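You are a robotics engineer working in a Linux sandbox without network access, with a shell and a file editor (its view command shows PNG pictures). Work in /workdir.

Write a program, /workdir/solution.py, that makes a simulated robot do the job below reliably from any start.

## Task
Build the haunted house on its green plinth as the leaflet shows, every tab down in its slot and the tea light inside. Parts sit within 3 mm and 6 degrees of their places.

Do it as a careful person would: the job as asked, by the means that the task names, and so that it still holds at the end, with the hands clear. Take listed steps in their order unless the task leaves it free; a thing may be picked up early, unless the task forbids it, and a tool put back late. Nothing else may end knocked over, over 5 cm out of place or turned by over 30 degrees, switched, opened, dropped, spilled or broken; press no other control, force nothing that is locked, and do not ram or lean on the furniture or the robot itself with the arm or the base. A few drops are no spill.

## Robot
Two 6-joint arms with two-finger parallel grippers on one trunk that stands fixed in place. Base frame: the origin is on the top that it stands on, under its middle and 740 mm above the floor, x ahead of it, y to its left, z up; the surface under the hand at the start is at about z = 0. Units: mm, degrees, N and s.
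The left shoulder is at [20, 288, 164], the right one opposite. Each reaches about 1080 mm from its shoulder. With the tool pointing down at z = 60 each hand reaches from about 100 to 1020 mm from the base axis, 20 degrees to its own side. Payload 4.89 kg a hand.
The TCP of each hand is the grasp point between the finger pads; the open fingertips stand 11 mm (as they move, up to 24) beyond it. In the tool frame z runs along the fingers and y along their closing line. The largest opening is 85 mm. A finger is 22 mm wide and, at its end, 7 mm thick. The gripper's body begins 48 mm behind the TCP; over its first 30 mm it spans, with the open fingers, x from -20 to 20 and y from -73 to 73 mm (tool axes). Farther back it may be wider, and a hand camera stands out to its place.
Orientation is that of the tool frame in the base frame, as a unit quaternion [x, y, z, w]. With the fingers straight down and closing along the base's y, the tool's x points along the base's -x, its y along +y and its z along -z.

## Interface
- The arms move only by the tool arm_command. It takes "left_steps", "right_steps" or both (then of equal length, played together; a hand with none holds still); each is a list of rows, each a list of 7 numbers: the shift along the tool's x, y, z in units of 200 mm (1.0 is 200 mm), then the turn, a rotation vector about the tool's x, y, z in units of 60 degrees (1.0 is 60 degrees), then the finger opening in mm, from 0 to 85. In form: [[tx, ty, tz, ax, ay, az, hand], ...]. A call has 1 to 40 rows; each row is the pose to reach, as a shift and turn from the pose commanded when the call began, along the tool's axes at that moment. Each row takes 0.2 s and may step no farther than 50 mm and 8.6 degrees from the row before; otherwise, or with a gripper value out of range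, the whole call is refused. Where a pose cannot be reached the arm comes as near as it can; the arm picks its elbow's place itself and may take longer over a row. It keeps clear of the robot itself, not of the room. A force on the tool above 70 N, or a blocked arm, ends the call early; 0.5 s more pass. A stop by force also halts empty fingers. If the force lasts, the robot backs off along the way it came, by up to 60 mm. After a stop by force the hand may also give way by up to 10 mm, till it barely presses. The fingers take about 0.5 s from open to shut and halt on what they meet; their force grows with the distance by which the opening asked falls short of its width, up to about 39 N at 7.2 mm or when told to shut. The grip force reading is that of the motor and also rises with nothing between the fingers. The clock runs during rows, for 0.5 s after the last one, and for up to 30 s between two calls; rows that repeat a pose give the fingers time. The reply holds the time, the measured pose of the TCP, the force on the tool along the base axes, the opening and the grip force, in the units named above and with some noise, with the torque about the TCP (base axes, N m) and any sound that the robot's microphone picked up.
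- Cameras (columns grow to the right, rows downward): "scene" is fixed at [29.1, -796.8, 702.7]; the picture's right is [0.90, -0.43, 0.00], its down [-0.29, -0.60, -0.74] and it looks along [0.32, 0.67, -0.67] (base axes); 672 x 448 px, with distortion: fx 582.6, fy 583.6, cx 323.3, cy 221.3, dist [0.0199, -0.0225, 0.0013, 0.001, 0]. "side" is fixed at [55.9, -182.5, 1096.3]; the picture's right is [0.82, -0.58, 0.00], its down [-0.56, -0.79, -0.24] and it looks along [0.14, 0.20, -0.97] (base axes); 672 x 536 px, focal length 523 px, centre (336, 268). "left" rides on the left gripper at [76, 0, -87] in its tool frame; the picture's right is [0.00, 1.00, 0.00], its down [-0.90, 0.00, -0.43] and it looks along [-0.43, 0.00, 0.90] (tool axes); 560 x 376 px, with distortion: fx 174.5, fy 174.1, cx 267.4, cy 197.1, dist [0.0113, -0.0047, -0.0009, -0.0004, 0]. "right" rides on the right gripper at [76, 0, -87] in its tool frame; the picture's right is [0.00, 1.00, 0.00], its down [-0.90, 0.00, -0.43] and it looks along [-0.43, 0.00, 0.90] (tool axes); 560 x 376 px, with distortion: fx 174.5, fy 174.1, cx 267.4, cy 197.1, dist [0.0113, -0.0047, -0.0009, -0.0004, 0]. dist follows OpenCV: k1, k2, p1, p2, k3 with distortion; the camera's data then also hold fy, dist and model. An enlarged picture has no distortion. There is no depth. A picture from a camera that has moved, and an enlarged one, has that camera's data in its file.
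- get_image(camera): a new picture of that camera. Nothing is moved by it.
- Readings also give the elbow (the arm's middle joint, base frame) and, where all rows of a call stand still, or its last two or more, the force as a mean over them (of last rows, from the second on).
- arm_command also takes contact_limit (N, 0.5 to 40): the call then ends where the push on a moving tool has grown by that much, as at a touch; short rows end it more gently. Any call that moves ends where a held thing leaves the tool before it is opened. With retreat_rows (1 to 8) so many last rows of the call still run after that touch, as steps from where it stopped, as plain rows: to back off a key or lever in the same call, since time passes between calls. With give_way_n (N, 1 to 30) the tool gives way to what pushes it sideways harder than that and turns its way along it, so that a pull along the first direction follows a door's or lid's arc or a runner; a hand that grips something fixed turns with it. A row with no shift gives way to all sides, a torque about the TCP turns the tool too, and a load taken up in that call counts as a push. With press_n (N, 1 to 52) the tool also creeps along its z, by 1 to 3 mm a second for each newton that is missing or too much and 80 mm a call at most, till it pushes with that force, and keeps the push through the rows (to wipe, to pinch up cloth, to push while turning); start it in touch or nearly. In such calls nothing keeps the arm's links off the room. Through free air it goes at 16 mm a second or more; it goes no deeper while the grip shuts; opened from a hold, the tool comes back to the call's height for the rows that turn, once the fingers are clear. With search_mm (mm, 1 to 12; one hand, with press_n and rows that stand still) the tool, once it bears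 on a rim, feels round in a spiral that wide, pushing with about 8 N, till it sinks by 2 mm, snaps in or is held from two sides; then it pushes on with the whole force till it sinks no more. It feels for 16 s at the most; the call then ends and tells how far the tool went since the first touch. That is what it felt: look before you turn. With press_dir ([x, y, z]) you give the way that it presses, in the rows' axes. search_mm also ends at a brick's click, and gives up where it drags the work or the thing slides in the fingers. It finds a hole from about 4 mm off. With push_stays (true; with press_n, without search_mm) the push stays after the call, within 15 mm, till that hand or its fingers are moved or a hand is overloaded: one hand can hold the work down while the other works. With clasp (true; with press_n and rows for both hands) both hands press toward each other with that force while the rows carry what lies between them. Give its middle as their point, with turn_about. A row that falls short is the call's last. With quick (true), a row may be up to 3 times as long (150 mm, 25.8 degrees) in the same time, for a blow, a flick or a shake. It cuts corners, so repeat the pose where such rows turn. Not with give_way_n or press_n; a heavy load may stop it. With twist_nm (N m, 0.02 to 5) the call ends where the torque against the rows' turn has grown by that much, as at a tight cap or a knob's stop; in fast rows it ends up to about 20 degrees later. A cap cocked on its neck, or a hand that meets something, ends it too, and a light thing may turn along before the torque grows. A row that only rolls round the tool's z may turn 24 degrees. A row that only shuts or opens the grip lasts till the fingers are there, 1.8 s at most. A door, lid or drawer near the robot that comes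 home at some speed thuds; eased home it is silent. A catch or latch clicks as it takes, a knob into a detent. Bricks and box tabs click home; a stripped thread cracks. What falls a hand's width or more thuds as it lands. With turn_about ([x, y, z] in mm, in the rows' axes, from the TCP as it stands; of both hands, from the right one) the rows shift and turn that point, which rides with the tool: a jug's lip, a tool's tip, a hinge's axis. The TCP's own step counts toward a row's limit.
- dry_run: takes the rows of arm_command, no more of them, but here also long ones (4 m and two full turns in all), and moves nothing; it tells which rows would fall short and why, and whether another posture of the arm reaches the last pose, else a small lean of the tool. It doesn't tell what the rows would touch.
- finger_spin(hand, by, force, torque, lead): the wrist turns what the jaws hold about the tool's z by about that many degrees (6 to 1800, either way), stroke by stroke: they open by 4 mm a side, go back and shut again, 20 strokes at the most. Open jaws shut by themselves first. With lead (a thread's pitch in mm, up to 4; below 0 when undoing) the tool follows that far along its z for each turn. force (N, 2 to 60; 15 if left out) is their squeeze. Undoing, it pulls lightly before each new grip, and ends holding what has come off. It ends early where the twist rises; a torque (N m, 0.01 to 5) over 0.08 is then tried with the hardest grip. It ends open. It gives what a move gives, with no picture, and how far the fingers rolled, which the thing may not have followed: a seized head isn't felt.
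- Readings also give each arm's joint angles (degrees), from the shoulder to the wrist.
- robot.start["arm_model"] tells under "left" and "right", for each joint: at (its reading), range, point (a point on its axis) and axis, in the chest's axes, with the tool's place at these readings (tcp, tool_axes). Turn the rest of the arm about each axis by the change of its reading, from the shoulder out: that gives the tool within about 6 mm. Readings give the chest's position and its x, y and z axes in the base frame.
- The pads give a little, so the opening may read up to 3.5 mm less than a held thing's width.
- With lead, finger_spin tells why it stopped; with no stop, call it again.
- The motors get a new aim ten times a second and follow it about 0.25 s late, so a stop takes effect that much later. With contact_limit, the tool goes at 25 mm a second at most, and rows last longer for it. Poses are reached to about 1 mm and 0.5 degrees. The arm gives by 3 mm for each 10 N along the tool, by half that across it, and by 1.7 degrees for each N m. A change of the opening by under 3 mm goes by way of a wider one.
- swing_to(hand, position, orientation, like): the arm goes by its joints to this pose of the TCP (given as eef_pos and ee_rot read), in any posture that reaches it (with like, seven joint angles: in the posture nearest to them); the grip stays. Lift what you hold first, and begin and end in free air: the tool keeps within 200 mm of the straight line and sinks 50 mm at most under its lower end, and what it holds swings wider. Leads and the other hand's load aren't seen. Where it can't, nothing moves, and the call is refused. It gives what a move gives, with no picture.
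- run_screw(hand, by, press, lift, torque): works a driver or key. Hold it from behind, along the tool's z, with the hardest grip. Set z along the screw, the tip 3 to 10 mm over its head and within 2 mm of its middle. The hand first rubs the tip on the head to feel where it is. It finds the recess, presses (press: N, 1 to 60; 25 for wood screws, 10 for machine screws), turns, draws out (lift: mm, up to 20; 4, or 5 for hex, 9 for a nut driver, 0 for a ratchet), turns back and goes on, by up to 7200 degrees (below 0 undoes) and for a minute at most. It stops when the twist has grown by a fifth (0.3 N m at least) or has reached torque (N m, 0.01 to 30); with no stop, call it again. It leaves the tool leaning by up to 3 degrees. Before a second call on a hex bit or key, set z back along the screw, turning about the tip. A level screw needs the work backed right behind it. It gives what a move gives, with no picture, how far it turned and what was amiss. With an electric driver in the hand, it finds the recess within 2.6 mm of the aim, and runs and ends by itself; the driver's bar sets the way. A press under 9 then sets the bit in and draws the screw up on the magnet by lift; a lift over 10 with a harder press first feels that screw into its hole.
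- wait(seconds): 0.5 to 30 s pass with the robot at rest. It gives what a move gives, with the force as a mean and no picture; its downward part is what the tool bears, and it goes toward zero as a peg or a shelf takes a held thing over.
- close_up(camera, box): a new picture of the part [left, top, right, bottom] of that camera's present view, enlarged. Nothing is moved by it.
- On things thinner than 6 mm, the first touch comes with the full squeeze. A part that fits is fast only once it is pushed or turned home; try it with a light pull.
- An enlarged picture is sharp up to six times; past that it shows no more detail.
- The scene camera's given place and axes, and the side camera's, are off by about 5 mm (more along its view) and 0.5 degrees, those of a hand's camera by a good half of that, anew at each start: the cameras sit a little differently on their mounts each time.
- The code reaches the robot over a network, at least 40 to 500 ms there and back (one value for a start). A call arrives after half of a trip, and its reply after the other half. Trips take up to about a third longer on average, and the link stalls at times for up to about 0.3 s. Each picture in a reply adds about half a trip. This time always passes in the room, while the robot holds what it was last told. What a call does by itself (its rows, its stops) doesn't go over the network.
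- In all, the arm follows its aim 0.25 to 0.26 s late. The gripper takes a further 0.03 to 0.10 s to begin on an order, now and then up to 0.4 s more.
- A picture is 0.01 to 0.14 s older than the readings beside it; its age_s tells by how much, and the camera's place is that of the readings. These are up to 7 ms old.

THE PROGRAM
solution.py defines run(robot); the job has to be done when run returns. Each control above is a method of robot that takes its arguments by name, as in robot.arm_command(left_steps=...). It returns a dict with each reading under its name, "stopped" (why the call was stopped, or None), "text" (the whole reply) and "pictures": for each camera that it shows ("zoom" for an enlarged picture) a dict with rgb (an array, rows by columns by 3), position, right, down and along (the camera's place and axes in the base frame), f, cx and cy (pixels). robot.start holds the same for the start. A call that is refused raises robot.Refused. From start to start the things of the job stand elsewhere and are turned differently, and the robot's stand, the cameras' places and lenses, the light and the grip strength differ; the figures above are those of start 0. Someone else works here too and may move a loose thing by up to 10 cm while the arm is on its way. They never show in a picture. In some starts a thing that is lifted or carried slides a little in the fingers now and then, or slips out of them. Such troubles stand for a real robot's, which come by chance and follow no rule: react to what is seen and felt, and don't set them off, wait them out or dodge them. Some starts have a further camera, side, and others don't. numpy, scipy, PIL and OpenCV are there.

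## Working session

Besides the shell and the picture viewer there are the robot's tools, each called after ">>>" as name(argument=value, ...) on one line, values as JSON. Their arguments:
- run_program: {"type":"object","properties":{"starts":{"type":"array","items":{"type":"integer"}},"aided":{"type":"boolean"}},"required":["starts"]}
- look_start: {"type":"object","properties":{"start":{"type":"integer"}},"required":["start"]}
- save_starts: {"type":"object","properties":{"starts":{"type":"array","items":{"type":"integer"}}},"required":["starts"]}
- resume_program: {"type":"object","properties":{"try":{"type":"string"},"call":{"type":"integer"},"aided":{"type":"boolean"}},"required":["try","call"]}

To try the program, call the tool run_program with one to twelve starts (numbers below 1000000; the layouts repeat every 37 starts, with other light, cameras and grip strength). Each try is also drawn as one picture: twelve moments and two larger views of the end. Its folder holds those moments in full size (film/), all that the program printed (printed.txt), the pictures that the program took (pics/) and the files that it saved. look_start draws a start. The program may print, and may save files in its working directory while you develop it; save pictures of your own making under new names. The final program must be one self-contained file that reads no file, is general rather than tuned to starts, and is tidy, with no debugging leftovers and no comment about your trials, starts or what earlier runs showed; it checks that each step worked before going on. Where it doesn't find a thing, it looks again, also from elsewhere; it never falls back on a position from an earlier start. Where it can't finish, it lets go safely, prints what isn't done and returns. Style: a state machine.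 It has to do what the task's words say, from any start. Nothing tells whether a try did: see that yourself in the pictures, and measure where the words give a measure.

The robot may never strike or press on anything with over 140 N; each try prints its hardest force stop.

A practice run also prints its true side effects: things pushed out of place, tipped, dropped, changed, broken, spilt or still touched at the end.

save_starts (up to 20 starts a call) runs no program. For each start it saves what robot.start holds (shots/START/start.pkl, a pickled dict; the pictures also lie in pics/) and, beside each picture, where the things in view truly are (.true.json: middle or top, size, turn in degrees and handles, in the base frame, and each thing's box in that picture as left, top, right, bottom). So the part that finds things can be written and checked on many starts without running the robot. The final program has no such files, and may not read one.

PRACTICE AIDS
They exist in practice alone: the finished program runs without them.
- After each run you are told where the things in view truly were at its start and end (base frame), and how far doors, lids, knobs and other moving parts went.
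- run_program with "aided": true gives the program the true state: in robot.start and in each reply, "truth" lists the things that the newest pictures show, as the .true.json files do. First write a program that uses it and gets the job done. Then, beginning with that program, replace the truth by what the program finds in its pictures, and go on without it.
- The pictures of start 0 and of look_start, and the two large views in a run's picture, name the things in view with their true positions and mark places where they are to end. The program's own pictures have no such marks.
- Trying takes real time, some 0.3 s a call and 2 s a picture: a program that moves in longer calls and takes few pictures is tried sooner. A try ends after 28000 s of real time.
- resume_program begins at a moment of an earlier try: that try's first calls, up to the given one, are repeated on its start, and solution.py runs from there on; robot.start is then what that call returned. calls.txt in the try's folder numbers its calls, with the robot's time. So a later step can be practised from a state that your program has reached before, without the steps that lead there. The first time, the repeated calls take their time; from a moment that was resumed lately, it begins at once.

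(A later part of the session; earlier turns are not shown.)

```bash
cd /workdir; f(){ grep -v ' fit plinth\|{} off\|find plinth\|find holder' runs/026_start$1/log.txt | awk -v a=$2 -v b=$3 '$1>=a && $1<=b' | cut -c1-185; }; grep -h 'DROP' runs/026_start*/log.txt; echo; f 48 250 1000 | grep -v 'find [^lrd]\|find roof' | head -100
```

```text
  332 c117   DEV DROP at [240.  226.7 149.8]
  686 c253   DEV DROP at [232.9  20.4 264.6]
  317 c124   DEV DROP at [304.2 147.9 202.4]
  599 c250   DEV DROP at [301.1  94.  251.6]
  316 c128   DEV DROP at [382.1  69.3 211.8]
  606 c261   DEV DROP at [365.3  49.1 243.2]
  335 c129   DEV DROP at [324.7 224.1 235.2]
  656 c260   DEV DROP at [345.7 228.4 213.4]

  253 c96     fit back gable [28, 29] sup 0.98/0.76 n171 at [464.1 -13.5 168.7] yaw 92.3 tilt 179.5 d [-0.1 -0.1  3.8 -0.2  0.3  0.2]
  253 c96 LOWER BACK GABLE
  261 c100     fit back gable [30, 31] sup 0.98/0.79 n171 at [465.5 -14.6 135.1] yaw 92.4 tilt 179.3 d [-0.6  0.   0.1  0.1  0.2  0. ]
  261 c100 SEAT BACK GABLE
  270 c105      {'press_n': 4} off [-0.48  0.06  2.84 -0.07  0.08 -0.07] F [-0.2  0.8 -0.4] open 5.0
  272 c106      {'press_n': 9} off [-0.42 -0.08  0.64  0.   -0.17 -0.07] F [-1.   1.1  9.8] open 5.0
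  272 c106 RELEASE BACK GABLE
  276 c108 CHECK BACK GABLE
  276 c110     fit back gable [32, 33] sup 0.99/0.83 n208 at [465.3 -14.5  24.1] yaw 92.5 tilt 0.0 d [-0.1 -0.4  0.1 -0.  -0.   0.1]
  276 c110 NEXT_STEP BACK GABLE
  276 c110 LOCATE LEFT SIDE WALL
  289 c115     fit left side wall [34, 35] sup 0.92/0.69 n202 at [236.3 229.7  15.7] yaw -89.7 tilt 0.3 d [ 0.2 -0.5  0.1  0.3  0.1  0.3]
  289 c115 PICK LEFT SIDE WALL
  289 c115   picking left direct cost 0.3 w5 o23 d34 tcp [-0.   0.  57.9] along [ 0.  0. -1.] at [236. 230.  74.] lean 0 2.3s
  300 c119     fit left side wall [36] sup 0.97/0.80 n120 at [236.3 230.1  15.5] yaw 90.3 tilt 0.4 d [ 0.5 -0.  -0.2 -0.1  0.1 -0. ]
  310 c126      shut left 5.0 F [-0.2  0.1 -0.9] [ 0.4  0.3 -0.2]
  312 c127 CARRY LEFT SIDE WALL
  316 c128       ! arm_command {} None heard: thud
  316 c128   DEV DROP at [382.1  69.3 211.8]
  318 c129   SETBACK it slipped out of the fingers
  318 c129 RECOVER LEFT SIDE WALL
  364 c152     find left side wall 37-45 sup 0.91/0.69 n792 at [355.6  61.2  26.7] yaw -18.9 tilt 89.7  14.4s
  364 c152 LOCATE LEFT SIDE WALL
  403 c157     fit left side wall [46, 47] sup 0.97/0.80 n243 at [364.3  87.3  26.5] yaw -18.9 tilt 90.2 d [-0.2 -0.1  0.   0.5 -0.  -0.1]
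  403 c157 PICK LEFT SIDE WALL
  403 c157   handover right direct cost 0.2 w5 o23 d34 tcp [-0.   0.  57.9] along [ 0.  0. -1.] at [400. 182. 123.] lean 65 0.4s
  403 c157   picking left indirect cost 5.8 w68 o85 d4 tcp [ -0.  -15.1  20. ] along [0. 1. 0.] at [358.  68.  41.] lean 0 5.1s
  416 c161     fit left side wall [48] sup 0.99/0.94 n106 at [364.4  87.4  25.9] yaw 161.0 tilt 90.0 d [-0.   0.6 -0.1  0.2  0.1 -0.2]
  425 c168      shut left 67.9 F [0.3 0.5 0.4] [ 0.9 -1.   0.1]
  427 c169 HAND_OVER LEFT SIDE WALL
  430 c172     fit left side wall [49, 50] sup 0.96/0.76 n223 at [357.8  67.9  94.2] yaw -109.2 tilt 179.0 d [ 0.3  0.1 -0.2 -0.   0.9  0. ]
  430 c172   handover right direct cost 0.2 w5 o23 d34 tcp [-0.   0.  57.9] along [ 0.  0. -1.] at [400. 183. 123.] lean 64 0.5s
  441 c177     fit left side wall [51, 52] sup 0.98/0.78 n225 at [399.9 221.2 113.8] yaw -90.0 tilt 155.4 d [-0.1  0.1 -0.1 -0.1  0.1  0. ]
  441 c178     fit left side wall [53] sup 0.98/0.89 n95 at [399.6 235.5  98.5] yaw -179.9 tilt 64.8 d [ 0.2 -0.1  0.1 -0.1 -0.3 -0. ]
  453 c185      shut right 4.9 F [0.  0.1 1.8] [-0.3 -0.9 -1.8]
  456 c187 CARRY LEFT SIDE WALL
  467 c192     fit left side wall [54, 55] sup 0.93/0.74 n201 at [420.4  25.6 219.2] yaw -178.6 tilt 179.7 d [-0.2 -0.5  0.5  0.2 -0.5  0.7]
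  467 c192 LOWER LEFT SIDE WALL
  478 c196     fit left side wall [56, 57] sup 0.95/0.82 n202 at [420.8  28.1  94.9] yaw -177.0 tilt 179.1 d [-0.9 -0.   0.1 -0.1  0.1  0. ]
  478 c196 SEAT LEFT SIDE WALL
  489 c203      {'press_n': 4} off [-0.23  0.38  8.63  0.07  0.07  0.2 ] F [ 0.4 -1.7  0.1] open 4.9
  491 c204      {'press_n': 9} off [-0.68  0.1  -0.46  0.07  0.18  0.09] F [-3.1 -2.4  9.4] open 5.2
  491 c204 RELEASE LEFT SIDE WALL
  494 c206 CHECK LEFT SIDE WALL
  494 c208     fit left side wall [58, 59] sup 0.97/0.78 n202 at [426.8  26.8  23.5] yaw -177.2 tilt 0.1 d [-0.5 -0.4 -0.2 -0.   0.1  0.5]
  494 c208 NEXT_STEP LEFT SIDE WALL
  494 c208 LOCATE RIGHT SIDE WALL
  512 c215     fit right side wall [60, 61] sup 0.91/0.75 n180 at [236.8 350.4  16.1] yaw -90.2 tilt 1.1 d [ 0.1  0.6 -0.4  1.   0.1 -0.2]
  512 c215 PICK RIGHT SIDE WALL
  512 c215   picking left direct cost 1.3 w5 o23 d34 tcp [ 1.9  0.  61.6] along [-0.26  0.   -0.97] at [236. 348.  78.] lean 15 2.4s
  523 c220     fit right side wall [62] sup 0.99/0.79 n101 at [235.9 350.1  16. ] yaw -90.2 tilt 0.3 d [ 0.3 -0.9 -0.1 -0.8  0.  -0. ]
  534 c227      shut left 4.9 F [ 0.4 -0.2 -0.1] [0.3 0.8 0. ]
  536 c228 CARRY RIGHT SIDE WALL
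  546 c232     fit right side wall [63, 64] sup 0.98/0.70 n211 at [425.6 -57.7 223. ] yaw -177.2 tilt 165.4 d [-0.3  0.4  0.6 -0.4  0.1 -0.3]
  546 c232 LOWER RIGHT SIDE WALL
  558 c236     fit right side wall [65, 66] sup 0.97/0.79 n209 at [425.2 -58.7 100.5] yaw -178.3 tilt 165.3 d [ 0.5 -0.3 -0.7  0.3 -0.1  0.6]
  558 c236 SEAT RIGHT SIDE WALL
  566 c239      {'press_n': 4} off [ 0.48  0.1   8.23  0.18 -0.24  0.1 ] F [ 0.4  0.3 -0.3] open 4.9
  567 c240      {'press_n': 9} off [-0.02  0.42 -0.26  0.18  0.01  0.1 ] F [-2.   1.   8.7] open 4.9
  567 c240 RELEASE RIGHT SIDE WALL
  571 c242 CHECK RIGHT SIDE WALL
  571 c244     fit right side wall [67, 68] sup 0.97/0.78 n221 at [429.1 -58.2  24. ] yaw -177.3 tilt 0.1 d [ 0.1 -0.  -0.   0.  -0.1  0.4]
  571 c244 NEXT_STEP RIGHT SIDE WALL
  571 c244 LOCATE DOOR GABLE
  581 c248     fit door gable [69, 70] sup 0.93/0.70 n154 at [310.7 229.7  15.1] yaw -90.3 tilt 0.6 d [ 0.6 -0.1 -1.   0.5 -0.2 -0.3]
  581 c248 PICK DOOR GABLE
  581 c248   picking left direct cost 0.4 w5 o23 d45 tcp [-0.   0.  94.4] along [ 0.  0. -1.] at [310. 230. 109.] lean 0 1.5s
  590 c252     fit door gable [71] sup 0.98/0.87 n113 at [309.9 229.5  14.8] yaw 89.8 tilt 0.3 d [-0.3  0.9 -0.2  0.5  0.   0.1]
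  601 c259      shut left 4.8 F [-0.1 -0.2 -0.4] [ 1.  -0.7 -0.3]
  603 c260 CARRY DOOR GABLE
  606 c261       ! arm_command {} None heard: thud
  606 c261   DEV DROP at [365.3  49.1 243.2]
  607 c262       ! arm_command {} None heard: thud
  607 c262   SETBACK it slipped out of the fingers
  607 c262 RECOVER DOOR GABLE
  658 c287     find door gable 72-80 sup 0.99/0.66 n631 at [464.3 217.9   2.3] yaw -126.9 tilt 90.1  12.0s
  658 c287 LOCATE DOOR GABLE
  698 c292     fit door gable [81, 82] sup 1.00/0.85 n222 at [505.7 187.4   2.2] yaw -126.9 tilt 90.0 d [-0.4 -0.3 -0.4 -0.1 -0.1 -0.1]
  698 c292 PICK DOOR GABLE
  698 c292   handover right direct cost 0.4 w5 o23 d45 tcp [-0.   0.  94.4] along [ 0.  0. -1.] at [237. 127. 144.] lean 37 0.6s
  698 c292   picking left indirect cost 10.5 w56 o74 d6 tcp [ -0.  -18.1 -15.4] along [ 0.    0.97 -0.26] at [518. 178.  20.] lean 15 0.8s
  710 c297     fit door gable [83] sup 0.99/0.93 n99 at [505.4 187.7   2. ] yaw 53.1 tilt 89.9 d [ 0.   0.2  0.4  0.1 -0.  -0. ]
  716 c301      shut left 56.0 F [-1.2  0.5  4.7] [0.1 1.1 0. ]
  718 c302 HAND_OVER DOOR GABLE
  720 c305     fit door gable [84, 85] sup 0.98/0.74 n196 at [520.1 176.9  70.3] yaw 144.0 tilt 165.4 d [-0.2  0.4 -0.1 -0.2  0.3 -0.7]
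  720 c305   handover right direct cost 0.4 w5 o23 d45 tcp [-0.   0.  94.4] along [ 0.  0. -1.] at [242. 108. 133.] lean 57 0.6s
  740 c312     fit door gable [86, 87] sup 0.98/0.86 n204 at [292.1 195.   81.8] yaw -121.0 tilt 163.2 d [ 0.2 -0.4 -0.1 -0.4 -0.7  0.1]
  740 c313     fit door gable [88] sup 0.99/0.84 n117 at [281.8 177.3  82.5] yaw 149.7 tilt 58.0 d [-0.5 -0.2 -0.2 -0.2 -0.1  0. ]
  751 c318      shut right 5.5 F [-0.6  0.9  0. ] [0.9 0.  0. ]
  754 c320 CARRY DOOR GABLE
  769 c325     fit door gable [89, 90] sup 0.94/0.73 n174 at [384.7 -18.5 254.8] yaw -86.8 tilt 179.1 d [ 1.8  0.2  1.5 -0.1 -0.8 -0.6]
  769 c325 LOWER DOOR GABLE
  780 c329     fit door gable [91, 92] sup 0.99/0.81 n172 at [383.9 -14.2 133.9] yaw -88.5 tilt 178.8 d [-1.3 -0.  -1.2  0.1  0.4  0.1]
  780 c329 SEAT DOOR GABLE
  786 c331      {'press_n': 4} off [ 0.04 -0.03  3.95  0.16 -0.24 -0.21] F [-0.2  0.6  0.1] open 5.5
  788 c332      {'press_n': 9} off [ 0.15  0.26 -0.15 -0.   -0.08  0.11] F [-0.8 -1.7  7.1] open 4.8
  788 c332 RELEASE DOOR GABLE
  792 c334 CHECK DOOR GABLE
  792 c336     fit door gable [93, 94] sup 0.96/0.78 n196 at [390.2 -16.4  23.2] yaw -88.1 tilt 0.9 d [-0.5  0.3 -0.3 -0.   0.9 -0.5]
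  792 c336 NEXT_STEP DOOR GABLE
```

```bash
cd /workdir && ls && wc -l src/*.py && cat src/p9_build.py
```

```text
dev
pics
runs
shots
solution.py
src
start0
  221 src/p1_geometry.py
   88 src/p2_kit.py
  314 src/p3_vision.py
  136 src/p4_model.py
  132 src/p5_hand.py
  228 src/p6_scene.py
  237 src/p7_grasp.py
  191 src/p8_finder.py
  298 src/p9_build.py
 1845 total


# ----------------------------------------------------------------------------------------------------------------------
# The state machine
# ----------------------------------------------------------------------------------------------------------------------

class State(Enum):
    SURVEY = auto()
    NEXT_STEP = auto()
    LOCATE = auto()
    PICK = auto()
    HAND_OVER = auto()
    CARRY = auto()
    LOWER = auto()
    SEAT = auto()
    RELEASE = auto()
    CHECK = auto()
    REVIEW = auto()
    RECOVER = auto()
    PUT_DOWN = auto()
    STOP = auto()
    DONE = auto()


MOST_TRIES = 8  # how often a state may be entered for one part
MOST_TRIES_IN_HAND = 3
# Parts that pass close by built ones come down a little beside their seats, by this much along the plinth's x and y.
STAND_OFF = {LEFT_WALL: (0, -6), RIGHT_WALL: (0, -6), DOOR_GABLE: (0, -6), GHOST: (8, 0), TREE: (8, 0)}


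class Builder:
    """Each state is a method that does its work, checks it and returns the next state, or raises a Setback."""

    def __init__(self, robot):
        self.hands = left, right = Hand(robot, "left", 1), Hand(robot, "right", -1)
        left.other, right.other = right, left
        self.scene = Scene()
        self.driver = Driver(self.scene)
        self.finder = Finder(self.scene, self.driver, self.hands)
        self.planner = Planner(self.scene, self.hands)
        self.kind = self.hand = self.grasp = self.variant = self.trouble = None
        self.watched = self.reviewed = False
        self.tried, self.tries_in_hand = [], 0

    def run(self):
        state, entries = State.SURVEY, Counter()
        while state is not State.DONE:
            entries[self.kind, state] += 1
            if entries[self.kind, state] > MOST_TRIES * (1 + (state in (State.PICK, State.CARRY, State.RECOVER))):
                state = State.STOP
            try:
                state = getattr(self, state.name.lower())()
            except Setback as trouble:
                state, self.trouble = State.RECOVER, trouble

    # What the states share

    @property
    def part(self):
        return self.scene.parts[self.kind]

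    @property
    def grasp_as_held(self):
        return replace(self.grasp, pose=inverse(self.hand.load.pose))

    @property
    def sinking(self):
        """How far the part goes down from its first possible touch to its seat."""
        return TAB_DEPTH if self.kind.tab else RING_HEIGHT

    def goal(self, lift=0.0, stand_off=False):
        """The pose of the part over its seat."""
        aside = np.multiply(STAND_OFF.get(self.kind, (0, 0)), stand_off)
        return self.scene.plinth.pose @ shift(*aside, lift) @ self.variant

    def tool_for(self, pose):
        return pose @ inverse(self.hand.load.pose)

    def offset(self):
        """The held part's shift and turn from its seat, at its foot."""
        foot = shift(z=-TAB_DEPTH * bool(self.kind.tab))
        return untwist(inverse(self.goal() @ foot) @ self.hand.held.pose @ foot)

    def watch(self, tool, then=()):
        """Takes the free hand's camera to where it sees the held part when the tool is at a pose."""
        points = apply(tool, self.hand.load.points)
        self.watched = self.driver.face(self.hand.other, points, (42, 60), 270, facing=tool[:3, 1],
                                        beside=[tool, *then])

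    def pictures(self, points, margin):
        return [hand.photograph(points, margin) for hand in (self.hand, self.hand.other)[:1 + self.watched]]

    def pictures_on_plinth(self, body):
        """Pictures of a body over or in its seat, placed by the plinth."""
        plinth = self.scene.plinth
        round_seat = np.clip(rectangle(110, 110, *self.kind.seat[:2, 3]), (-105, -80), (105, 80))
        pictures = self.pictures(np.concatenate([body.points, apply(plinth.pose, np.c_[round_seat, np.zeros(4)])]), 8)
        self.finder.anchor(pictures, [body])
        return pictures

    def take(self, hand, grasp, pose):
        """From a hand's place before a part: looks at it once more, comes in and closes the fingers on it."""
        upright, clear = np.abs(pose[2, :3]), grasp.depth + 25
        match = fit(self.kind.shape, pose, [hand.photograph(apply(pose, self.kind.shape.points), 15)],
                    np.r_[1.5 - upright, 0.5 + 0.5 * upright], self.scene.kit(self.part))
        if not match:
            raise Setback("it is no longer where it was")
        tool, before = match.pose @ grasp.pose, hand.aim
        if hand.move(tool @ shift(z=-clear)) and hand.move(tool @ shift(z=-2), 10, contact_limit=5):
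            hand.settle(tool, 0.6)
            hand.set_grip(0)
        if hand.grip > 0 or not -4.0 < hand.opening - grasp.width < 2.0:
            hand.let_go(grasp.opening, length(before[:3, 3] - hand.aim[:3, 3]))
            raise Setback("the fingers did not get hold of it")
        error = untwist(inverse(hand.pose) @ tool) * (1, 0, 1, 0, 1, 0)
        hand.load = Body(self.kind.shape, twist(error) @ inverse(grasp.pose))
        self.hand, self.grasp = hand, grasp

    def align(self, lift, tolerance):
        """Lines the part up over its seat, by as many small moves as the arm's coarse steps need."""
        for attempt in range(6):
            self.hand.move(self.tool_for(self.goal(lift + 0.7 * (attempt % 3))), 5.0)
            x, y, _, _, _, yaw = np.abs(self.offset())
            if x < 0.8 and y + np.radians(yaw) * self.kind.tab < tolerance + 0.06 * attempt:
                break
            foot = self.goal(lift - TAB_DEPTH * bool(self.kind.tab))
            self.hand.aim = foot @ twist(self.offset() * (0.5, 0.5, 0, 0, 0, 0.5)) @ inverse(foot) @ self.hand.aim

    # The states

    def survey(self):
        self.finder.survey()
        return State.NEXT_STEP

    def next_step(self):
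        self.kind = next((kind for kind in STEPS if kind not in self.scene.plinth.seats), None)
        if self.kind in (ROOF, None) and not self.reviewed:
            return State.REVIEW
        return State.LOCATE if self.kind else State.STOP

    def locate(self):
        self.hand = None
        if not self.finder.examine(self.kind):
            raise Setback("it was not found")
        return State.PICK

    def pick(self):
        plan = self.planner.picking(self.kind, self.tried)
        if not plan:
            raise Setback("no grasp has room")
        self.hand, self.tries_in_hand = plan.hand, 0
        hand, grasp, tool = plan.hand, plan.grasp, plan.pose @ plan.grasp.pose
        self.tried.append((hand.side, tool))
        self.driver.open_to(hand, grasp.opening)
        if not (self.driver.go(hand, tool @ shift(z=-grasp.depth - 25), ways_near(tool, grasp))
                and hand.reaches([tool @ shift(z=1), shift(z=20) @ tool, shift(z=60) @ tool])):
            self.tried += [(hand.side, tool)] * 2
            self.trouble = "the hand did not get to it"
            self.driver.rest(hand)
            return State.PICK
        self.take(hand, grasp, plan.pose)
        self.scene.take_out(self.kind)
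        free = shift(z=20) @ hand.aim
        if not hand.follow([*line(hand.aim, free, 5), *line(free, shift(z=40) @ free, 14)]):
            raise Setback("it did not come free")
        return State.CARRY if plan.direct else State.HAND_OVER

    def hand_over(self):
        """Passes the part to the other hand, which takes it as its seat needs."""
        giver, taker = self.hand, self.hand.other
        self.watch(giver.aim)
        self.finder.measure_load(giver, self.pictures(giver.held.points, 30))
        held = self.grasp_as_held
        plan = self.planner.handover(giver, self.kind, held)
        if not plan:
            return State.PUT_DOWN
        self.driver.open_to(taker, plan.grasp.opening)
        self.watched = True
        if not (self.driver.go(giver, self.tool_for(plan.pose))
                and self.driver.go_alone(taker, plan.pose @ plan.grasp.pose @ shift(z=-HANDOVER_BACK))):
            raise Setback("the hands did not get together")
        self.finder.measure_load(giver, self.pictures(giver.held.points, 20))
        if length(giver.held.points - apply(plan.pose, self.kind.shape.points)).max() > 12:
            return State.HAND_OVER
        self.take(taker, plan.grasp, giver.held.pose)
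        if not giver.let_go(held.opening, HANDOVER_BACK):
            raise Setback("the fingers did not come clear")
        return State.CARRY

    def carry(self):
        """Brings the part high over its seat, and measures how it sits in the fingers."""
        hand, scene = self.hand, self.scene
        plan = self.planner.seating(hand, self.kind, self.grasp_as_held)
        if not plan:
            return State.HAND_OVER
        self.variant = inverse(scene.plinth.pose) @ plan.pose
        highest = Body(scene.plinth.loaded_shape, scene.plinth.pose).points[:, 2].max()
        lift = max(highest + 25 - apply(plan.pose, self.kind.shape.points)[:, 2].min(), 50)
        ways = ways_near(self.tool_for(plan.pose), self.grasp)
        if not self.driver.go(hand, self.tool_for(self.goal(lift, True)), ways):
            raise Setback("the hand did not get to its seat")
        self.watch(hand.aim, ways)
        self.finder.measure_load(hand, self.pictures_on_plinth(hand.held))
        slid = length(hand.held.points - apply(self.goal(lift, True), self.kind.shape.points)).max() > 6
        return State.CARRY if slid else State.LOWER

    def lower(self):
        """Brings the part just over its seat, and measures it against the plinth."""
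        hand, low = self.hand, self.tool_for(self.goal(self.sinking + 15, True))
        self.watch(low, ways_near(self.tool_for(self.goal()), self.grasp))
        if not hand.follow([*line(hand.aim, at_height(low, hand.aim[2, 3])),
                            *line(at_height(low, hand.aim[2, 3]), low, 15)], contact_limit=5):
            raise Setback("it met something on its way down")
        self.finder.measure_load(hand, self.pictures_on_plinth(hand.held))
        return State.SEAT

    def seat(self):
        hand, tab = self.hand, self.kind.tab
        force = 9 if tab else 4
        self.align(self.sinking + 2.5, 0.3 if tab else 0.5)
        hand.press_down(4, 8)
        hand.bear_down(force)
        if tab and self.offset()[2] > TAB_DEPTH - 2.5:
            hand.press_down(8, 2, search_mm=3)
            hand.bear_down(force)
        if 1.5 < self.offset()[2] < self.sinking - 2.5:
            hand.press_down(2 * force, 4)
            self.finder.measure_load(hand, self.pictures_on_plinth(hand.held))
        if self.offset()[2] > 2.0:
            raise Setback("it does not go down into its seat")
        return State.RELEASE

    def release(self):
        self.scene.plinth.seats[self.kind], self.part.pose, self.reviewed = self.variant, self.goal(), False
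        if not self.hand.let_go(self.grasp.opening, self.grasp.depth + 25):
            raise Setback("the fingers did not come clear")
        return State.CHECK

    def check(self):
        match, in_place = self.finder.measure_seated(self.kind, self.pictures_on_plinth(self.part))
        return State.NEXT_STEP if match and in_place else State.REVIEW

    def review(self):
        """Looks at what is built, as far as the roof leaves it within reach. What is amiss counts as not built."""
        plinth, self.hand = self.scene.plinth, None
        pictures = self.finder.close_views(Body(plinth.loaded_shape, plinth.pose).points, 3, 320.0)
        self.finder.anchor(pictures)
        for kind in STEPS[STEPS.index(ROOF) * (ROOF in plinth.seats):]:
            if kind in plinth.seats:
                match, in_place = self.finder.measure_seated(kind, pictures)
                if match.count > 60 and (match.support < 0.4 or match.support > 0.65 and not in_place):
                    self.scene.take_out(kind, match.pose)
                    self.trouble = f"the {kind.name} is not in its place"
        self.reviewed = True
        return State.NEXT_STEP

    def recover(self):
        """Backs away, looks at the table anew and takes the step up again from where things are."""
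        if not self.finder.calibrated:
            return State.SURVEY
        hand, near = self.hand, None
        if hand:
            near = self.scene.plinth.centre if hand.load else hand.pose[:3, 3]
            if not hand.move(shift(z=np.clip(280 - hand.aim[2, 3], 1, 70)) @ hand.aim, 12, contact_limit=15):
                hand.move(hand.aim @ shift(z=-60), 12, contact_limit=15)
        self.finder.survey(near)
        if hand and hand.load:
            self.tries_in_hand += 1
            return State.CARRY if self.tries_in_hand < MOST_TRIES_IN_HAND else State.PUT_DOWN
        if self.kind is None or self.kind in self.scene.plinth.seats:
            return State.REVIEW
        return State.LOCATE

    def put_down(self):
        """Lays the held part on free table."""
        hand = self.hand
        if not any(self.driver.go(hand, pose) for pose in self.planner.setting_down(hand)[:20]):
            raise Setback("there is no free place to put it down")
        hand.move(shift(z=-40) @ hand.aim, 8, contact_limit=4)
        self.part.pose = hand.held.pose
        hand.let_go(max(self.grasp.opening, hand.opening + 10), self.grasp.depth + 25)
        return State.RECOVER

    def stop(self):
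        """Lets go, takes the hands clear and tells how the job stands."""
        with suppress(Setback):
            if self.hand and self.hand.load:
                self.put_down()
        for hand in self.hands:
            with suppress(Setback):
                self.driver.rest(hand)
        missing = [kind.name for kind in STEPS if kind not in self.scene.plinth.seats]
        print(f"Not done: {', '.join(missing)} ({self.trouble})." if missing else "The haunted house is built.")
        return State.DONE


def run(robot):
    Builder(robot).run()
```

```bash
cd /workdir && cat src/p8_finder.py
```

```text
# ----------------------------------------------------------------------------------------------------------------------
# Finding things
# ----------------------------------------------------------------------------------------------------------------------

# For the left hand: its place and yaw, and the ranges of x and y that its picture is to show.
OVERVIEWS = [((400, 240, -120), (90, 480), (0, 600)), ((330, 190, 75), (90, 500), (130, 620)),
             ((290, 130, -20), (70, 520), (-200, 350))]
CALIBRATION_VIEWS = [(10, 0, 300), (55, 50, 300), (20, -50, 270), (55, -50, 320), (25, 50, 280)]
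NEIGHBOURHOOD = np.array(list(itertools.product(range(-100, 101, 40), range(-100, 101, 40), [20])), float)


class Finder:
    """Keeps the scene up to date from pictures."""

    def __init__(self, scene, driver, hands):
        self.scene, self.driver, self.hands = scene, driver, hands
        self.overviews, self.calibrated = 0, False

    def overview(self):
        """Pictures of the table by the empty hands; each time from slightly other places."""
        pictures, change = [], (0, 1, -1)[self.overviews % 3]
        self.overviews += 1
        for hand in self.hands:
            if not hand.load:
                self.driver.open_to(hand, 85.0)
        for hand, ((x, y, yaw), xs, ys) in itertools.product(self.hands, OVERVIEWS):
            place = [x + 30 * change, (y - 50 * abs(change)) * hand.side, 340]
            if not hand.load and self.driver.go(hand, tool_pose(place, (yaw + 25 * change) * hand.side)):
                pictures.append(hand.photograph([(i, j * hand.side, 20) for i in xs for j in ys], 0))
        return pictures

    def close_views(self, points, count, distance=250.0, body=None):
        """Pictures of some points from several sides, by whichever empty hand can get there."""
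        pictures = []
        for hand in sorted(self.hands, key=lambda hand: -hand.side * points[:, 1].mean()):
            while not hand.load and len(pictures) < count and self.driver.face(
                    hand, points, (25, 45), distance, earlier=pictures, without=body,
                    facing=body.pose[:3, 1] if body and not pictures else None):
                pictures.append(hand.photograph(points, 18))
        return pictures

    def learn_wood(self, pictures):
        table = np.array(list(itertools.product(range(100, 440, 10), range(-600, 600, 10), [0])), float)
        for hand in self.hands:
            seen = [sample(picture.rgb, picture.project(table[picture.shows(table)])[None])[0]
                    for picture in pictures if picture.camera is hand.camera]
            if seen:
                hand.camera.wood = np.median(np.concatenate(seen), 0)

    @staticmethod
    def is_other_gable(shape, pose, pictures, others):
        """The gables have nearly the same outline; it is the orange door that tells them apart."""
        if shape not in (BACK_GABLE.shape, DOOR_GABLE.shape):
            return False
        orange = np.concatenate([picture.likeness_at("orange", apply(pose, DOORWAY), [Body(shape, pose), *others])
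                                 for picture in pictures])
        return len(orange) > 8 and (orange.mean() > 0.3) != (shape is DOOR_GABLE.shape)

    def find(self, pictures, shape, last, rests, spread, own):
        """Fits a shape where it was last, and if it is not plainly there, at the likeliest places of the table."""
        known = [body for body in self.scene.parts.values() if body.pose is not None and body not in own]
        leniency = 0.0 if self.calibrated else 0.2

        def merit(match):
            plausible = (match.support > LEAST_SUPPORT - leniency and match.count >= LEAST_COUNT
                         and Body(shape, match.pose).points[:, 2].min() > self.scene.table - 6 - 20 * leniency
                         and not self.is_other_gable(shape, match.pose, pictures, known))
            return match.support + match.sharpness if plausible else -1.0

        best = Match(last)
        if last is not None:
            best = max(best, fit(shape, last, pictures, spread / 2, known), key=merit)
        if best.support < 0.72 - leniency:
            colours = ColourMap(pictures, known)
            places = [place for rest in rests for place in colours.search(shape, shift(z=self.scene.table) @ rest, 3)]
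            for rank, (_, pose) in enumerate(sorted(places, key=lambda place: -place[0])[:12]):
                if rank < 3 or best.support < 0.85 - leniency:
                    best = max(best, fit(shape, pose, pictures, spread, known, (0.5, 1.0)), key=merit)
        return best

    def find_leaflet(self, pictures):
        """Finds the leaflet at the far side of the table, and the wall by it."""
        scene = self.scene
        guesses = [shift(x, y) for x in (450, 510) for y in (-80, 0, 80)]
        matches = [fit(LEAFLET, guess, pictures, np.array([25, 30, 1, 0, 0, 5]), scene.kit(), (0.5, 1.0))
                   for guess in (guesses if scene.leaflet.pose is None else [scene.leaflet.pose])]
        if best := max(matches, key=lambda match: match.support):
            scene.leaflet.pose, scene.wall.pose = best.pose, shift(best.pose[0, 3])

    def find_stand(self, pictures, stand):
        """Finds a stand with its parts. A part that does not stand in its holder then counts as loose."""
        scene, own = self.scene, [self.scene.parts[kind] for kind in stand.seats]
        rest = shift(z=PLINTH_TOP if stand is scene.plinth else HOLDER_TOP)
        match = self.find(pictures, stand.loaded_shape, stand.pose, [rest], np.array([6, 6, 2.5, 0, 0, 3]), own)
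        if match.support:
            scene.put_stand(stand, match.pose)
        for kind, body in zip(list(stand.seats), own):
            if match and self.calibrated and stand is not scene.plinth:
                seen = fit(kind.shape, body.pose, pictures, np.array([2, 2, 2, 1, 1, 1]), scene.kit(body), [1.0])
                if seen.count > 60 and seen.support < 0.4:
                    scene.take_out(kind, body.pose)

    def find_all(self, pictures):
        """Brings the scene up to date; with a part in a hand, only the plinth."""
        scene = self.scene
        if any(hand.load for hand in self.hands):
            return self.find_stand(pictures, scene.plinth)
        for stand in scene.stands:
            self.find_stand(pictures, stand)
        for kind, body in sorted(scene.parts.items(), key=lambda item: item[1].pose is None):
            if scene.stand_of(kind) is None:
                spread = np.array([6, 6, 6, 10, 10, 10])
                body.pose = self.find(pictures, kind.shape, body.pose, kind.rests(), spread, [body]).pose
        self.find_leaflet(pictures)
        for cloth in scene.cloths:
            score, pose = ColourMap(pictures, scene.kit()).search(cloth.shape, np.eye(4), 1)[0]
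            cloth.pose = pose if score > 0.15 else cloth.pose

    def survey(self, near=None):
        """Looks the whole table over, and more closely round a place; the first time, it calibrates the cameras."""
        pictures = [] if near is None else self.close_views(NEIGHBOURHOOD + near * (1, 1, 0), 3, 330.0)
        pictures += self.overview()
        if not self.calibrated:
            self.learn_wood(pictures)
            self.find_all(pictures)
            if self.scene.plinth.pose is None or self.scene.leaflet.pose is None:
                raise Setback("the plinth or the leaflet was not found")
            self.calibrate()
        self.find_all(pictures)

    def calibrate(self):
        """Calibrates both cameras on the plinth."""
        plinth, pictures = self.scene.plinth, []
        for hand in self.hands:
            taken = []
            for slant, aside, distance in CALIBRATION_VIEWS:
                if self.driver.face(hand, plinth.points, [slant], distance, [aside], taken[-2:], without=plinth):
                    taken.append(hand.photograph(plinth.points))
            pictures += taken
        if not calibrate(plinth, pictures, [hand.camera for hand in self.hands]):
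            raise Setback("the cameras did not get a good look at the plinth")
        self.scene.table, self.calibrated = plinth.pose[2, 3] - PLINTH_TOP, True

    def examine(self, kind):
        """Measures a part where it is thought to be, and its holder by it; says whether it is there."""
        body, holder = self.scene.parts[kind], self.scene.stand_of(kind)
        if body.pose is None:
            return False
        spread = np.array([5, 5, 3, 1, 1, 3] if holder else [5, 5, 5, 7, 7, 7])
        match = fit(kind.shape, body.pose, self.close_views(body.points, 2, body=body), spread, self.scene.kit(body))
        if match and holder:
            self.scene.put_stand(holder, shift(*(match.pose - body.pose)[:3, 3]) @ holder.pose)
        if match:
            body.pose = match.pose
        return bool(match)

    def anchor(self, pictures, others=()):
        """Measures the plinth in the first picture that shows it, and places the other pictures by it."""
        scene, found = self.scene, False
        for picture in pictures:
            match = fit(PLINTH, scene.plinth.pose, [picture], np.array([2, 2, 0.7, 0, 0, 0.7]),
                        [*scene.kit(scene.plinth), *others])
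            if match and match.count > 30:
                if not found:
                    scene.put_stand(scene.plinth, match.pose)
                picture.tool, found = scene.plinth.pose @ inverse(match.pose) @ picture.tool, True
        if not found:
            raise Setback("the plinth is no longer where it was")

    def measure_load(self, hand, pictures):
        """Measures how a part sits in the fingers, in which it may have slid or swung."""
        pads = shift(z=fingertip(max(hand.opening, 0)) - 10)
        shape, best = hand.load.shape.moved(inverse(pads) @ hand.load.pose), Match(None)
        for swing in (0, 20, -20, 45, -45, 70, -70):
            match = fit(shape, hand.pose @ pads @ turn(y=swing), pictures, np.array([5, 0.6, 5, 1, 7, 1]),
                        self.scene.kit(), (0.2, 0.4, 0.7, 1.0, 1.5))
            best = max(best, match, key=lambda each: each.sharpness * bool(each))
            if best.support > 0.75:
                break
        if not best:
            raise Setback("it does not sit in the fingers as it should")
        hand.load.pose = inverse(hand.pose) @ best.pose @ inverse(pads) @ hand.load.pose

    def measure_seated(self, kind, pictures):
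        """Fits a built part, and says whether that fit lies in its place."""
        body = self.scene.parts[kind]
        match = fit(kind.shape, body.pose, pictures, np.array([2, 2, 3, 2, 2, 2]), self.scene.kit(body))
        error = untwist(inverse(body.pose) @ match.pose)
        return match, length(error[:3]) < 2.2 and length(error[3:5] if kind is TEA_LIGHT else error[3:]) < 4
```

```bash
cd /workdir && cat src/p1_geometry.py src/p2_kit.py
```

```text
"""Builds the haunted house on its plinth, in the order of the leaflet.

The hand cameras find the kit by matching its shapes and calibrate themselves on the plinth. Each part is then
taken through a state machine: locate, plan, pick, inspect in the hand, place, check.

Poses are 4 x 4 matrices in the base frame; lengths are in mm and angles in degrees.
"""
import copy
import functools
import itertools
from collections import Counter
from contextlib import suppress
from dataclasses import dataclass, field, replace
from enum import Enum, auto

import cv2
import numpy as np
from scipy.ndimage import gaussian_filter1d
from scipy.optimize import least_squares
from scipy.spatial.distance import cdist
from scipy.spatial.transform import Rotation


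# ----------------------------------------------------------------------------------------------------------------------
# Geometry
# ----------------------------------------------------------------------------------------------------------------------

def shift(x=0.0, y=0.0, z=0.0):
    pose = np.eye(4)
    pose[:3, 3] = x, y, z
    return pose


def turn(x=0.0, y=0.0, z=0.0):
    """The rotation with this rotation vector."""
    pose = np.eye(4)
    pose[:3, :3] = Rotation.from_rotvec([x, y, z], degrees=True).as_matrix()
    return pose


def twist(six):
    return shift(*six[:3]) @ turn(*six[3:])


def untwist(pose):
    return np.r_[pose[:3, 3], Rotation.from_matrix(pose[:3, :3]).as_rotvec(degrees=True)]


def inverse(pose):
    return np.linalg.inv(pose)


def apply(pose, points):
    return np.asarray(points, float) @ pose[:3, :3].T + pose[:3, 3]


def dot(a, b):
    return np.einsum("...i,...i->...", a, b)


def length(vectors):
    return np.sqrt(dot(vectors, vectors))


def unit(vectors):
    return vectors / np.maximum(length(vectors), 1e-9)[..., None]


def yaw_of(pose):
    return np.degrees(np.arctan2(pose[1, 0], pose[0, 0]))


def tilt_of(pose):
    """The angle between a pose's z axis and the upright."""
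    return np.degrees(np.arccos(np.clip(pose[2, 2], -1, 1)))


def at_height(pose, z):
    return shift(z=z - pose[2, 3]) @ pose


def segment_distance(points, a, b):
    along = np.clip(dot(points - a, b - a) / np.maximum(dot(b - a, b - a), 1e-9), 0, 1)
    return length(points - a - along[..., None] * (b - a))


def rectangle(width, height, x=0.0, z=0.0):
    return np.array([(-1, -1), (1, -1), (1, 1), (-1, 1)]) * (width / 2, height / 2) + (x, z)


def arc(radius, start=0, end=345, count=24, x=0.0, z=0.0):
    angles = np.radians(np.linspace(start, end, count))
    return [(x + radius * np.cos(a), z + radius * np.sin(a)) for a in angles]


def mirrored(right_half):
    """A whole outline, from its right half listed upward."""
    return list(right_half) + [(-x, z) for x, z in reversed(right_half) if abs(x) > 1e-6]


LEVEL = turn(x=-90)  # lays a prism's outline into the x-y plane


class Prism:
    """An anticlockwise outline in the x-z plane of a frame, extruded evenly along y, with dark marks on its faces."""

    MARGIN = 30.0

    def __init__(self, outline, depth, colour=None, frame=np.eye(4), marks=()):
        self.outline = np.array(outline, float)
        self.marks = [np.array(mark, float)[::-1] for mark in marks]
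        self.half, self.colour, self.frame = depth / 2, colour, frame
        low, high = self.outline.min(0), self.outline.max(0)
        self.low, self.high = np.array([low[0], -self.half, low[1]]), np.array([high[0], self.half, high[1]])
        self.origin, self.cell = low - self.MARGIN, max(1.0, (high - low).max() / 200)
        axes = [np.arange(a, b + self.MARGIN, self.cell) for a, b in zip(self.origin, high)]
        grid = np.stack(np.meshgrid(*axes, indexing="ij"), -1)
        nearest, inside = np.full(grid.shape[:2], np.inf), np.zeros(grid.shape[:2], bool)
        for a, b in zip(self.outline, np.roll(self.outline, -1, 0)):
            nearest = np.minimum(nearest, segment_distance(grid, a, b))
            if a[1] != b[1]:
                crossing = a[0] + (grid[..., 1] - a[1]) * (b[0] - a[0]) / (b[1] - a[1])
                inside ^= ((a[1] > grid[..., 1]) != (b[1] > grid[..., 1])) & (grid[..., 0] < crossing)
        self.field = np.where(inside, -nearest, nearest)

    def moved(self, pose):
        prism = copy.copy(self)
        prism.frame = pose @ self.frame
        return prism

    def outline_distance(self, points):
        cells = (points[..., ::2] - self.origin) / self.cell
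        kept = np.clip(cells, 0, np.array(self.field.shape) - 1.001)
        i, j = kept[..., 0].astype(int), kept[..., 1].astype(int)
        s, t = kept[..., 0] - i, kept[..., 1] - j
        near = self.field[i, j] * (1 - t) + self.field[i, j + 1] * t
        far = self.field[i + 1, j] * (1 - t) + self.field[i + 1, j + 1] * t
        return np.maximum(near * (1 - s) + far * s, np.where(length(cells - kept) > 0,
                          length(np.maximum(np.maximum(self.low - points, points - self.high), 0)[..., ::2]), -np.inf))

    def distance(self, points):
        """Signed distance of points in the prism's own frame."""
        flat, deep = self.outline_distance(points), np.abs(points[..., 1]) - self.half
        return np.hypot(np.maximum(flat, 0), np.maximum(deep, 0)) + np.minimum(np.maximum(flat, deep), 0)

    def hides(self, eye, points):
        """Which points, in the prism's own frame, it hides from the eye."""
        rays = eye - points
        rays[np.abs(rays) < 1e-6] = 1e-6
        a, b = (self.low + 0.3 - points) / rays, (self.high - 0.3 - points) / rays
        enter, leave = np.maximum(np.minimum(a, b).max(1), 0), np.minimum(np.maximum(a, b).min(1), 1)
        hidden = enter < leave
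        steps = np.linspace(enter[hidden], leave[hidden], 24).T
        probes = points[hidden, None] + steps[..., None] * rays[hidden, None]
        hidden[hidden] = self.outline_distance(probes).min(1) < -0.4
        return hidden

    def edges(self):
        """Rows of point, tangent and the normals of the two faces that meet there, in the frame of the shape."""
        rows, y = [], np.array([0.0, 1.0, 0.0])
        spacing = np.clip(length(self.high - self.low) / 45, 1.5, 4.0)
        for ring in [self.outline, *self.marks]:
            corners = np.insert(ring, 1, 0.0, axis=1)
            spans = np.roll(corners, -1, 0) - corners
            normals = np.cross(y, unit(spans))
            for corner, span, normal, before in zip(corners, spans, normals, np.roll(normals, 1, 0)):
                count = max(1, round(length(span) / spacing))
                for side, k in itertools.product((-1, 1), range(count)):
                    rows.append([corner + span * (k + 0.5) / count + side * self.half * y, unit(span), side * y, normal])
                if ring is self.outline and np.cross(normal, before)[1] > 1e-3:
                    count = max(1, round(2 * self.half / spacing))
                    rows += [[corner + self.half * (2 * (k + 0.5) / count - 1) * y, y, before, normal]
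                             for k in range(count)]
        rows = np.array(rows) @ self.frame[:3, :3].T
        rows[:, 0] += self.frame[:3, 3]
        return rows


class Shape:
    """A solid made of prisms."""

    def __init__(self, *prisms):
        self.prisms = prisms
        edges = [prism.edges() for prism in prisms]
        self.edges = np.concatenate(edges)
        self.colours = np.concatenate([[prism.colour] * len(rows) for prism, rows in zip(prisms, edges)])
        self.points = self.edges[:, 0]
        self.centre = (self.points.min(0) + self.points.max(0)) / 2
        self.radius = length(self.points - self.centre).max()

    def moved(self, pose):
        return Shape(*(prism.moved(pose) for prism in self.prisms))

    def distance(self, points):
        return np.min([prism.distance(apply(inverse(prism.frame), points)) for prism in self.prisms], 0)

    def hides(self, eye, points):
        frames = [inverse(prism.frame) for prism in self.prisms]
        return np.any([prism.hides(apply(f, eye), apply(f, points)) for prism, f in zip(self.prisms, frames)], 0)


@dataclass(eq=False)
class Body:
    """A shape at a pose."""
    shape: Shape
    pose: np.ndarray = None

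    @property
    def centre(self):
        return apply(self.pose, self.shape.centre)

    @property
    def points(self):
        return apply(self.pose, self.shape.points)

    def distance(self, points):
        return self.shape.distance(apply(inverse(self.pose), points))

    def hides(self, eye, points):
        back = inverse(self.pose)
        return self.shape.hides(apply(back, eye), apply(back, points))


# ----------------------------------------------------------------------------------------------------------------------
# The kit. A panel's frame lies in the middle of its shoulder line: x across it, y through it and z up.
# ----------------------------------------------------------------------------------------------------------------------

THICKNESS, TAB_DEPTH, SLOT_PLAY = 5.0, 13.0, 0.5
PLINTH_TOP, HOLDER_TOP, RING_HEIGHT = 24.0, 16.0, 5.0


@dataclass(eq=False)
class Kind:
    """A kind of part, and its place in the frame of the plinth's top."""
    name: str
    shape: Shape
    seat: np.ndarray
    holds: list  # prisms whose two flat faces the fingers can squeeze
    tab: float = 0.0  # half the length of its tab
    symmetry: int = 2  # in how many turns about its z axis it is the same

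    def variants(self, pose):
        return np.array([pose @ turn(z=360 * k / self.symmetry) for k in range(self.symmetry)])

    def rests(self):
        """Ways in which the part may have come to lie: on the table, or flat on a holder or the plinth."""
        turns = [turn(x=angle) for angle in (0, 40, 70, 90, 110, 145)] + [turn(x=45) @ turn(y=90), turn(y=135)]
        flat = turn(x=90 * bool(self.tab))
        for pose, height in [*((pose, 2.0) for pose in turns), (flat, HOLDER_TOP), (flat, PLINTH_TOP)]:
            points = apply(pose, self.shape.points)
            yield shift(*-points[:, :2].mean(0), height - points[:, 2].min()) @ pose


def panel(name, colour, tab, outline, seat, edges=(), marks=()):
    """A flat part with a tab. Edges lists width, lower and upper end of the stretches where its sides are parallel."""
    foot = [(-tab, 0), (-tab, 1.5 - TAB_DEPTH), (1.5 - tab, -TAB_DEPTH), (tab - 1.5, -TAB_DEPTH),
            (tab, 1.5 - TAB_DEPTH), (tab, 0)]
    face = Prism(foot + list(outline), THICKNESS, colour, marks=marks)
    sides = [Prism(rectangle(THICKNESS, high - low, 0, (low + high) / 2), width, frame=turn(z=90))
             for width, low, high in [(2 * tab, 1.5 - TAB_DEPTH, 0), *edges]]
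    return Kind(name, Shape(face), seat, [face, *sides], tab)


GABLE_OUTLINE = mirrored([(45, 0), (45, 70), (0, 115)])
WALL_OUTLINE = mirrored([(34, 0), (34, 68)])
TREE_OUTLINE = mirrored([(23.5, 0), (7.4, 19.5), (6.4, 38), (20.3, 50.5), (28, 73.5), (25, 74.7), (16.7, 54), (5.6, 46),
                         (4.2, 68), (14.7, 85), (12, 87), (3.6, 76), (2.8, 88)])
GHOST_OUTLINE = mirrored([(19, 0), (16.5, 28), (25.6, 35.7), (26, 40.2), (22.3, 42.7), (15.7, 39.2)]
                         + [(14.9 * x, 46 + 17 * z) for x, z in arc(1, 0, 90, 6)])
GHOST_FACE = [np.multiply(arc(1, 0, 324, 10), size) + middle
              for size, middle in (((3, 4.5), (-6, 48)), ((3, 4.5), (6, 48)), ((3.5, 5), (0, 33)))]
DOORWAY = np.array(list(itertools.product((-9, -5, 5, 9), (-3, 3), range(4, 30, 4))), float)
CROSS = mirrored([(2, 12), (2, 26), (8, 26), (8, 30), (2, 30), (2, 36)])
STONE_OUTLINE = mirrored([(17, 0)] + arc(17, 0, 90, 7, z=28))
FENCE_OUTLINE = [(33, 0), (33, 7)] + [(x + dx, z) for x in (26, 13, 0, -13, -26)
                                      for dx, z in ((4, 7), (4, 28), (0, 35), (-4, 28), (-4, 7))] + [(-33, 7), (-33, 0)]
CREST = Prism(mirrored([(40, 4), (40, 25), (30, 18.5), (20, 25), (10, 18.5), (0, 25)]), THICKNESS, "orange", turn(z=90))
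SLOPE = Prism(rectangle(78, 104, 39), 4.4, frame=turn(y=45) @ shift(z=2.2) @ LEVEL)

TEA_LIGHT = Kind("tea light", Shape(Prism(arc(18.5), 17, "white", shift(z=8.5) @ LEVEL),
                                    Prism(arc(3.3, 0, 315, 8), 10, None, shift(z=26) @ LEVEL)),
                 shift(-22, 24), [Prism(rectangle(6, 17, 0, 8.5), 37), Prism(rectangle(4, 6, 0, 24.5), 7.5)],
                 symmetry=36)
BACK_GABLE = panel("back gable", "purple", 18, GABLE_OUTLINE, shift(-22, 61.5))
LEFT_WALL = panel("left side wall", "purple", 22, WALL_OUTLINE, shift(-64.5, 24) @ turn(z=90), [(68, 0, 68)])
RIGHT_WALL = panel("right side wall", "purple", 22, WALL_OUTLINE, shift(20.5, 24) @ turn(z=90), [(68, 0, 68)])
DOOR_GABLE = panel("door gable", "purple", 28, GABLE_OUTLINE, shift(-22, -13.5))
ROOF = Kind("roof", Shape(Prism(mirrored([(0, 0), (55.5, -55.5), (61.5, -55.5), (0, 6.2)]), 104, "dark"), CREST),
            shift(-22, 24, 115), [CREST, SLOPE])
GHOST = panel("ghost", "white", 14, GHOST_OUTLINE, shift(68, -12), [(37, 0, 12)], GHOST_FACE)
TREE = panel("tree", "dark", 16, TREE_OUTLINE, shift(73, 45))
FENCE = panel("fence", "orange", 25, FENCE_OUTLINE, shift(-58, -60), [(60, 8, 28), (66, 0, 7)])
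GRAVESTONE = panel("gravestone", "grey", 11.5, STONE_OUTLINE, shift(35, -60), [(34, 0, 29)], [CROSS])
STEPS = [TEA_LIGHT, BACK_GABLE, LEFT_WALL, RIGHT_WALL, DOOR_GABLE, ROOF, GHOST, TREE, FENCE, GRAVESTONE]


def slot(kind):
    corners = np.c_[rectangle(2 * kind.tab + SLOT_PLAY, THICKNESS + SLOT_PLAY), np.zeros(4)]
    return apply(kind.seat, corners)[:, :2]


PLINTH = Shape(
    Prism(rectangle(210, 160), PLINTH_TOP, "green", shift(z=-PLINTH_TOP / 2) @ LEVEL,
          [slot(kind) for kind in STEPS if kind.tab]),
    Prism(arc(23), RING_HEIGHT, None, TEA_LIGHT.seat @ shift(z=RING_HEIGHT / 2) @ LEVEL))
HOLDER = Shape(Prism(rectangle(300, 120), HOLDER_TOP, None, shift(z=-HOLDER_TOP / 2) @ LEVEL))
HOLDER_SEATS = [
    {BACK_GABLE: shift(-100, 37), DOOR_GABLE: shift(20, 37), LEFT_WALL: shift(20, -37), RIGHT_WALL: shift(-100, -37)},
    {TREE: shift(35, 37), GHOST: shift(118, 37), FENCE: shift(38, -37), GRAVESTONE: shift(120, -37)}]
```

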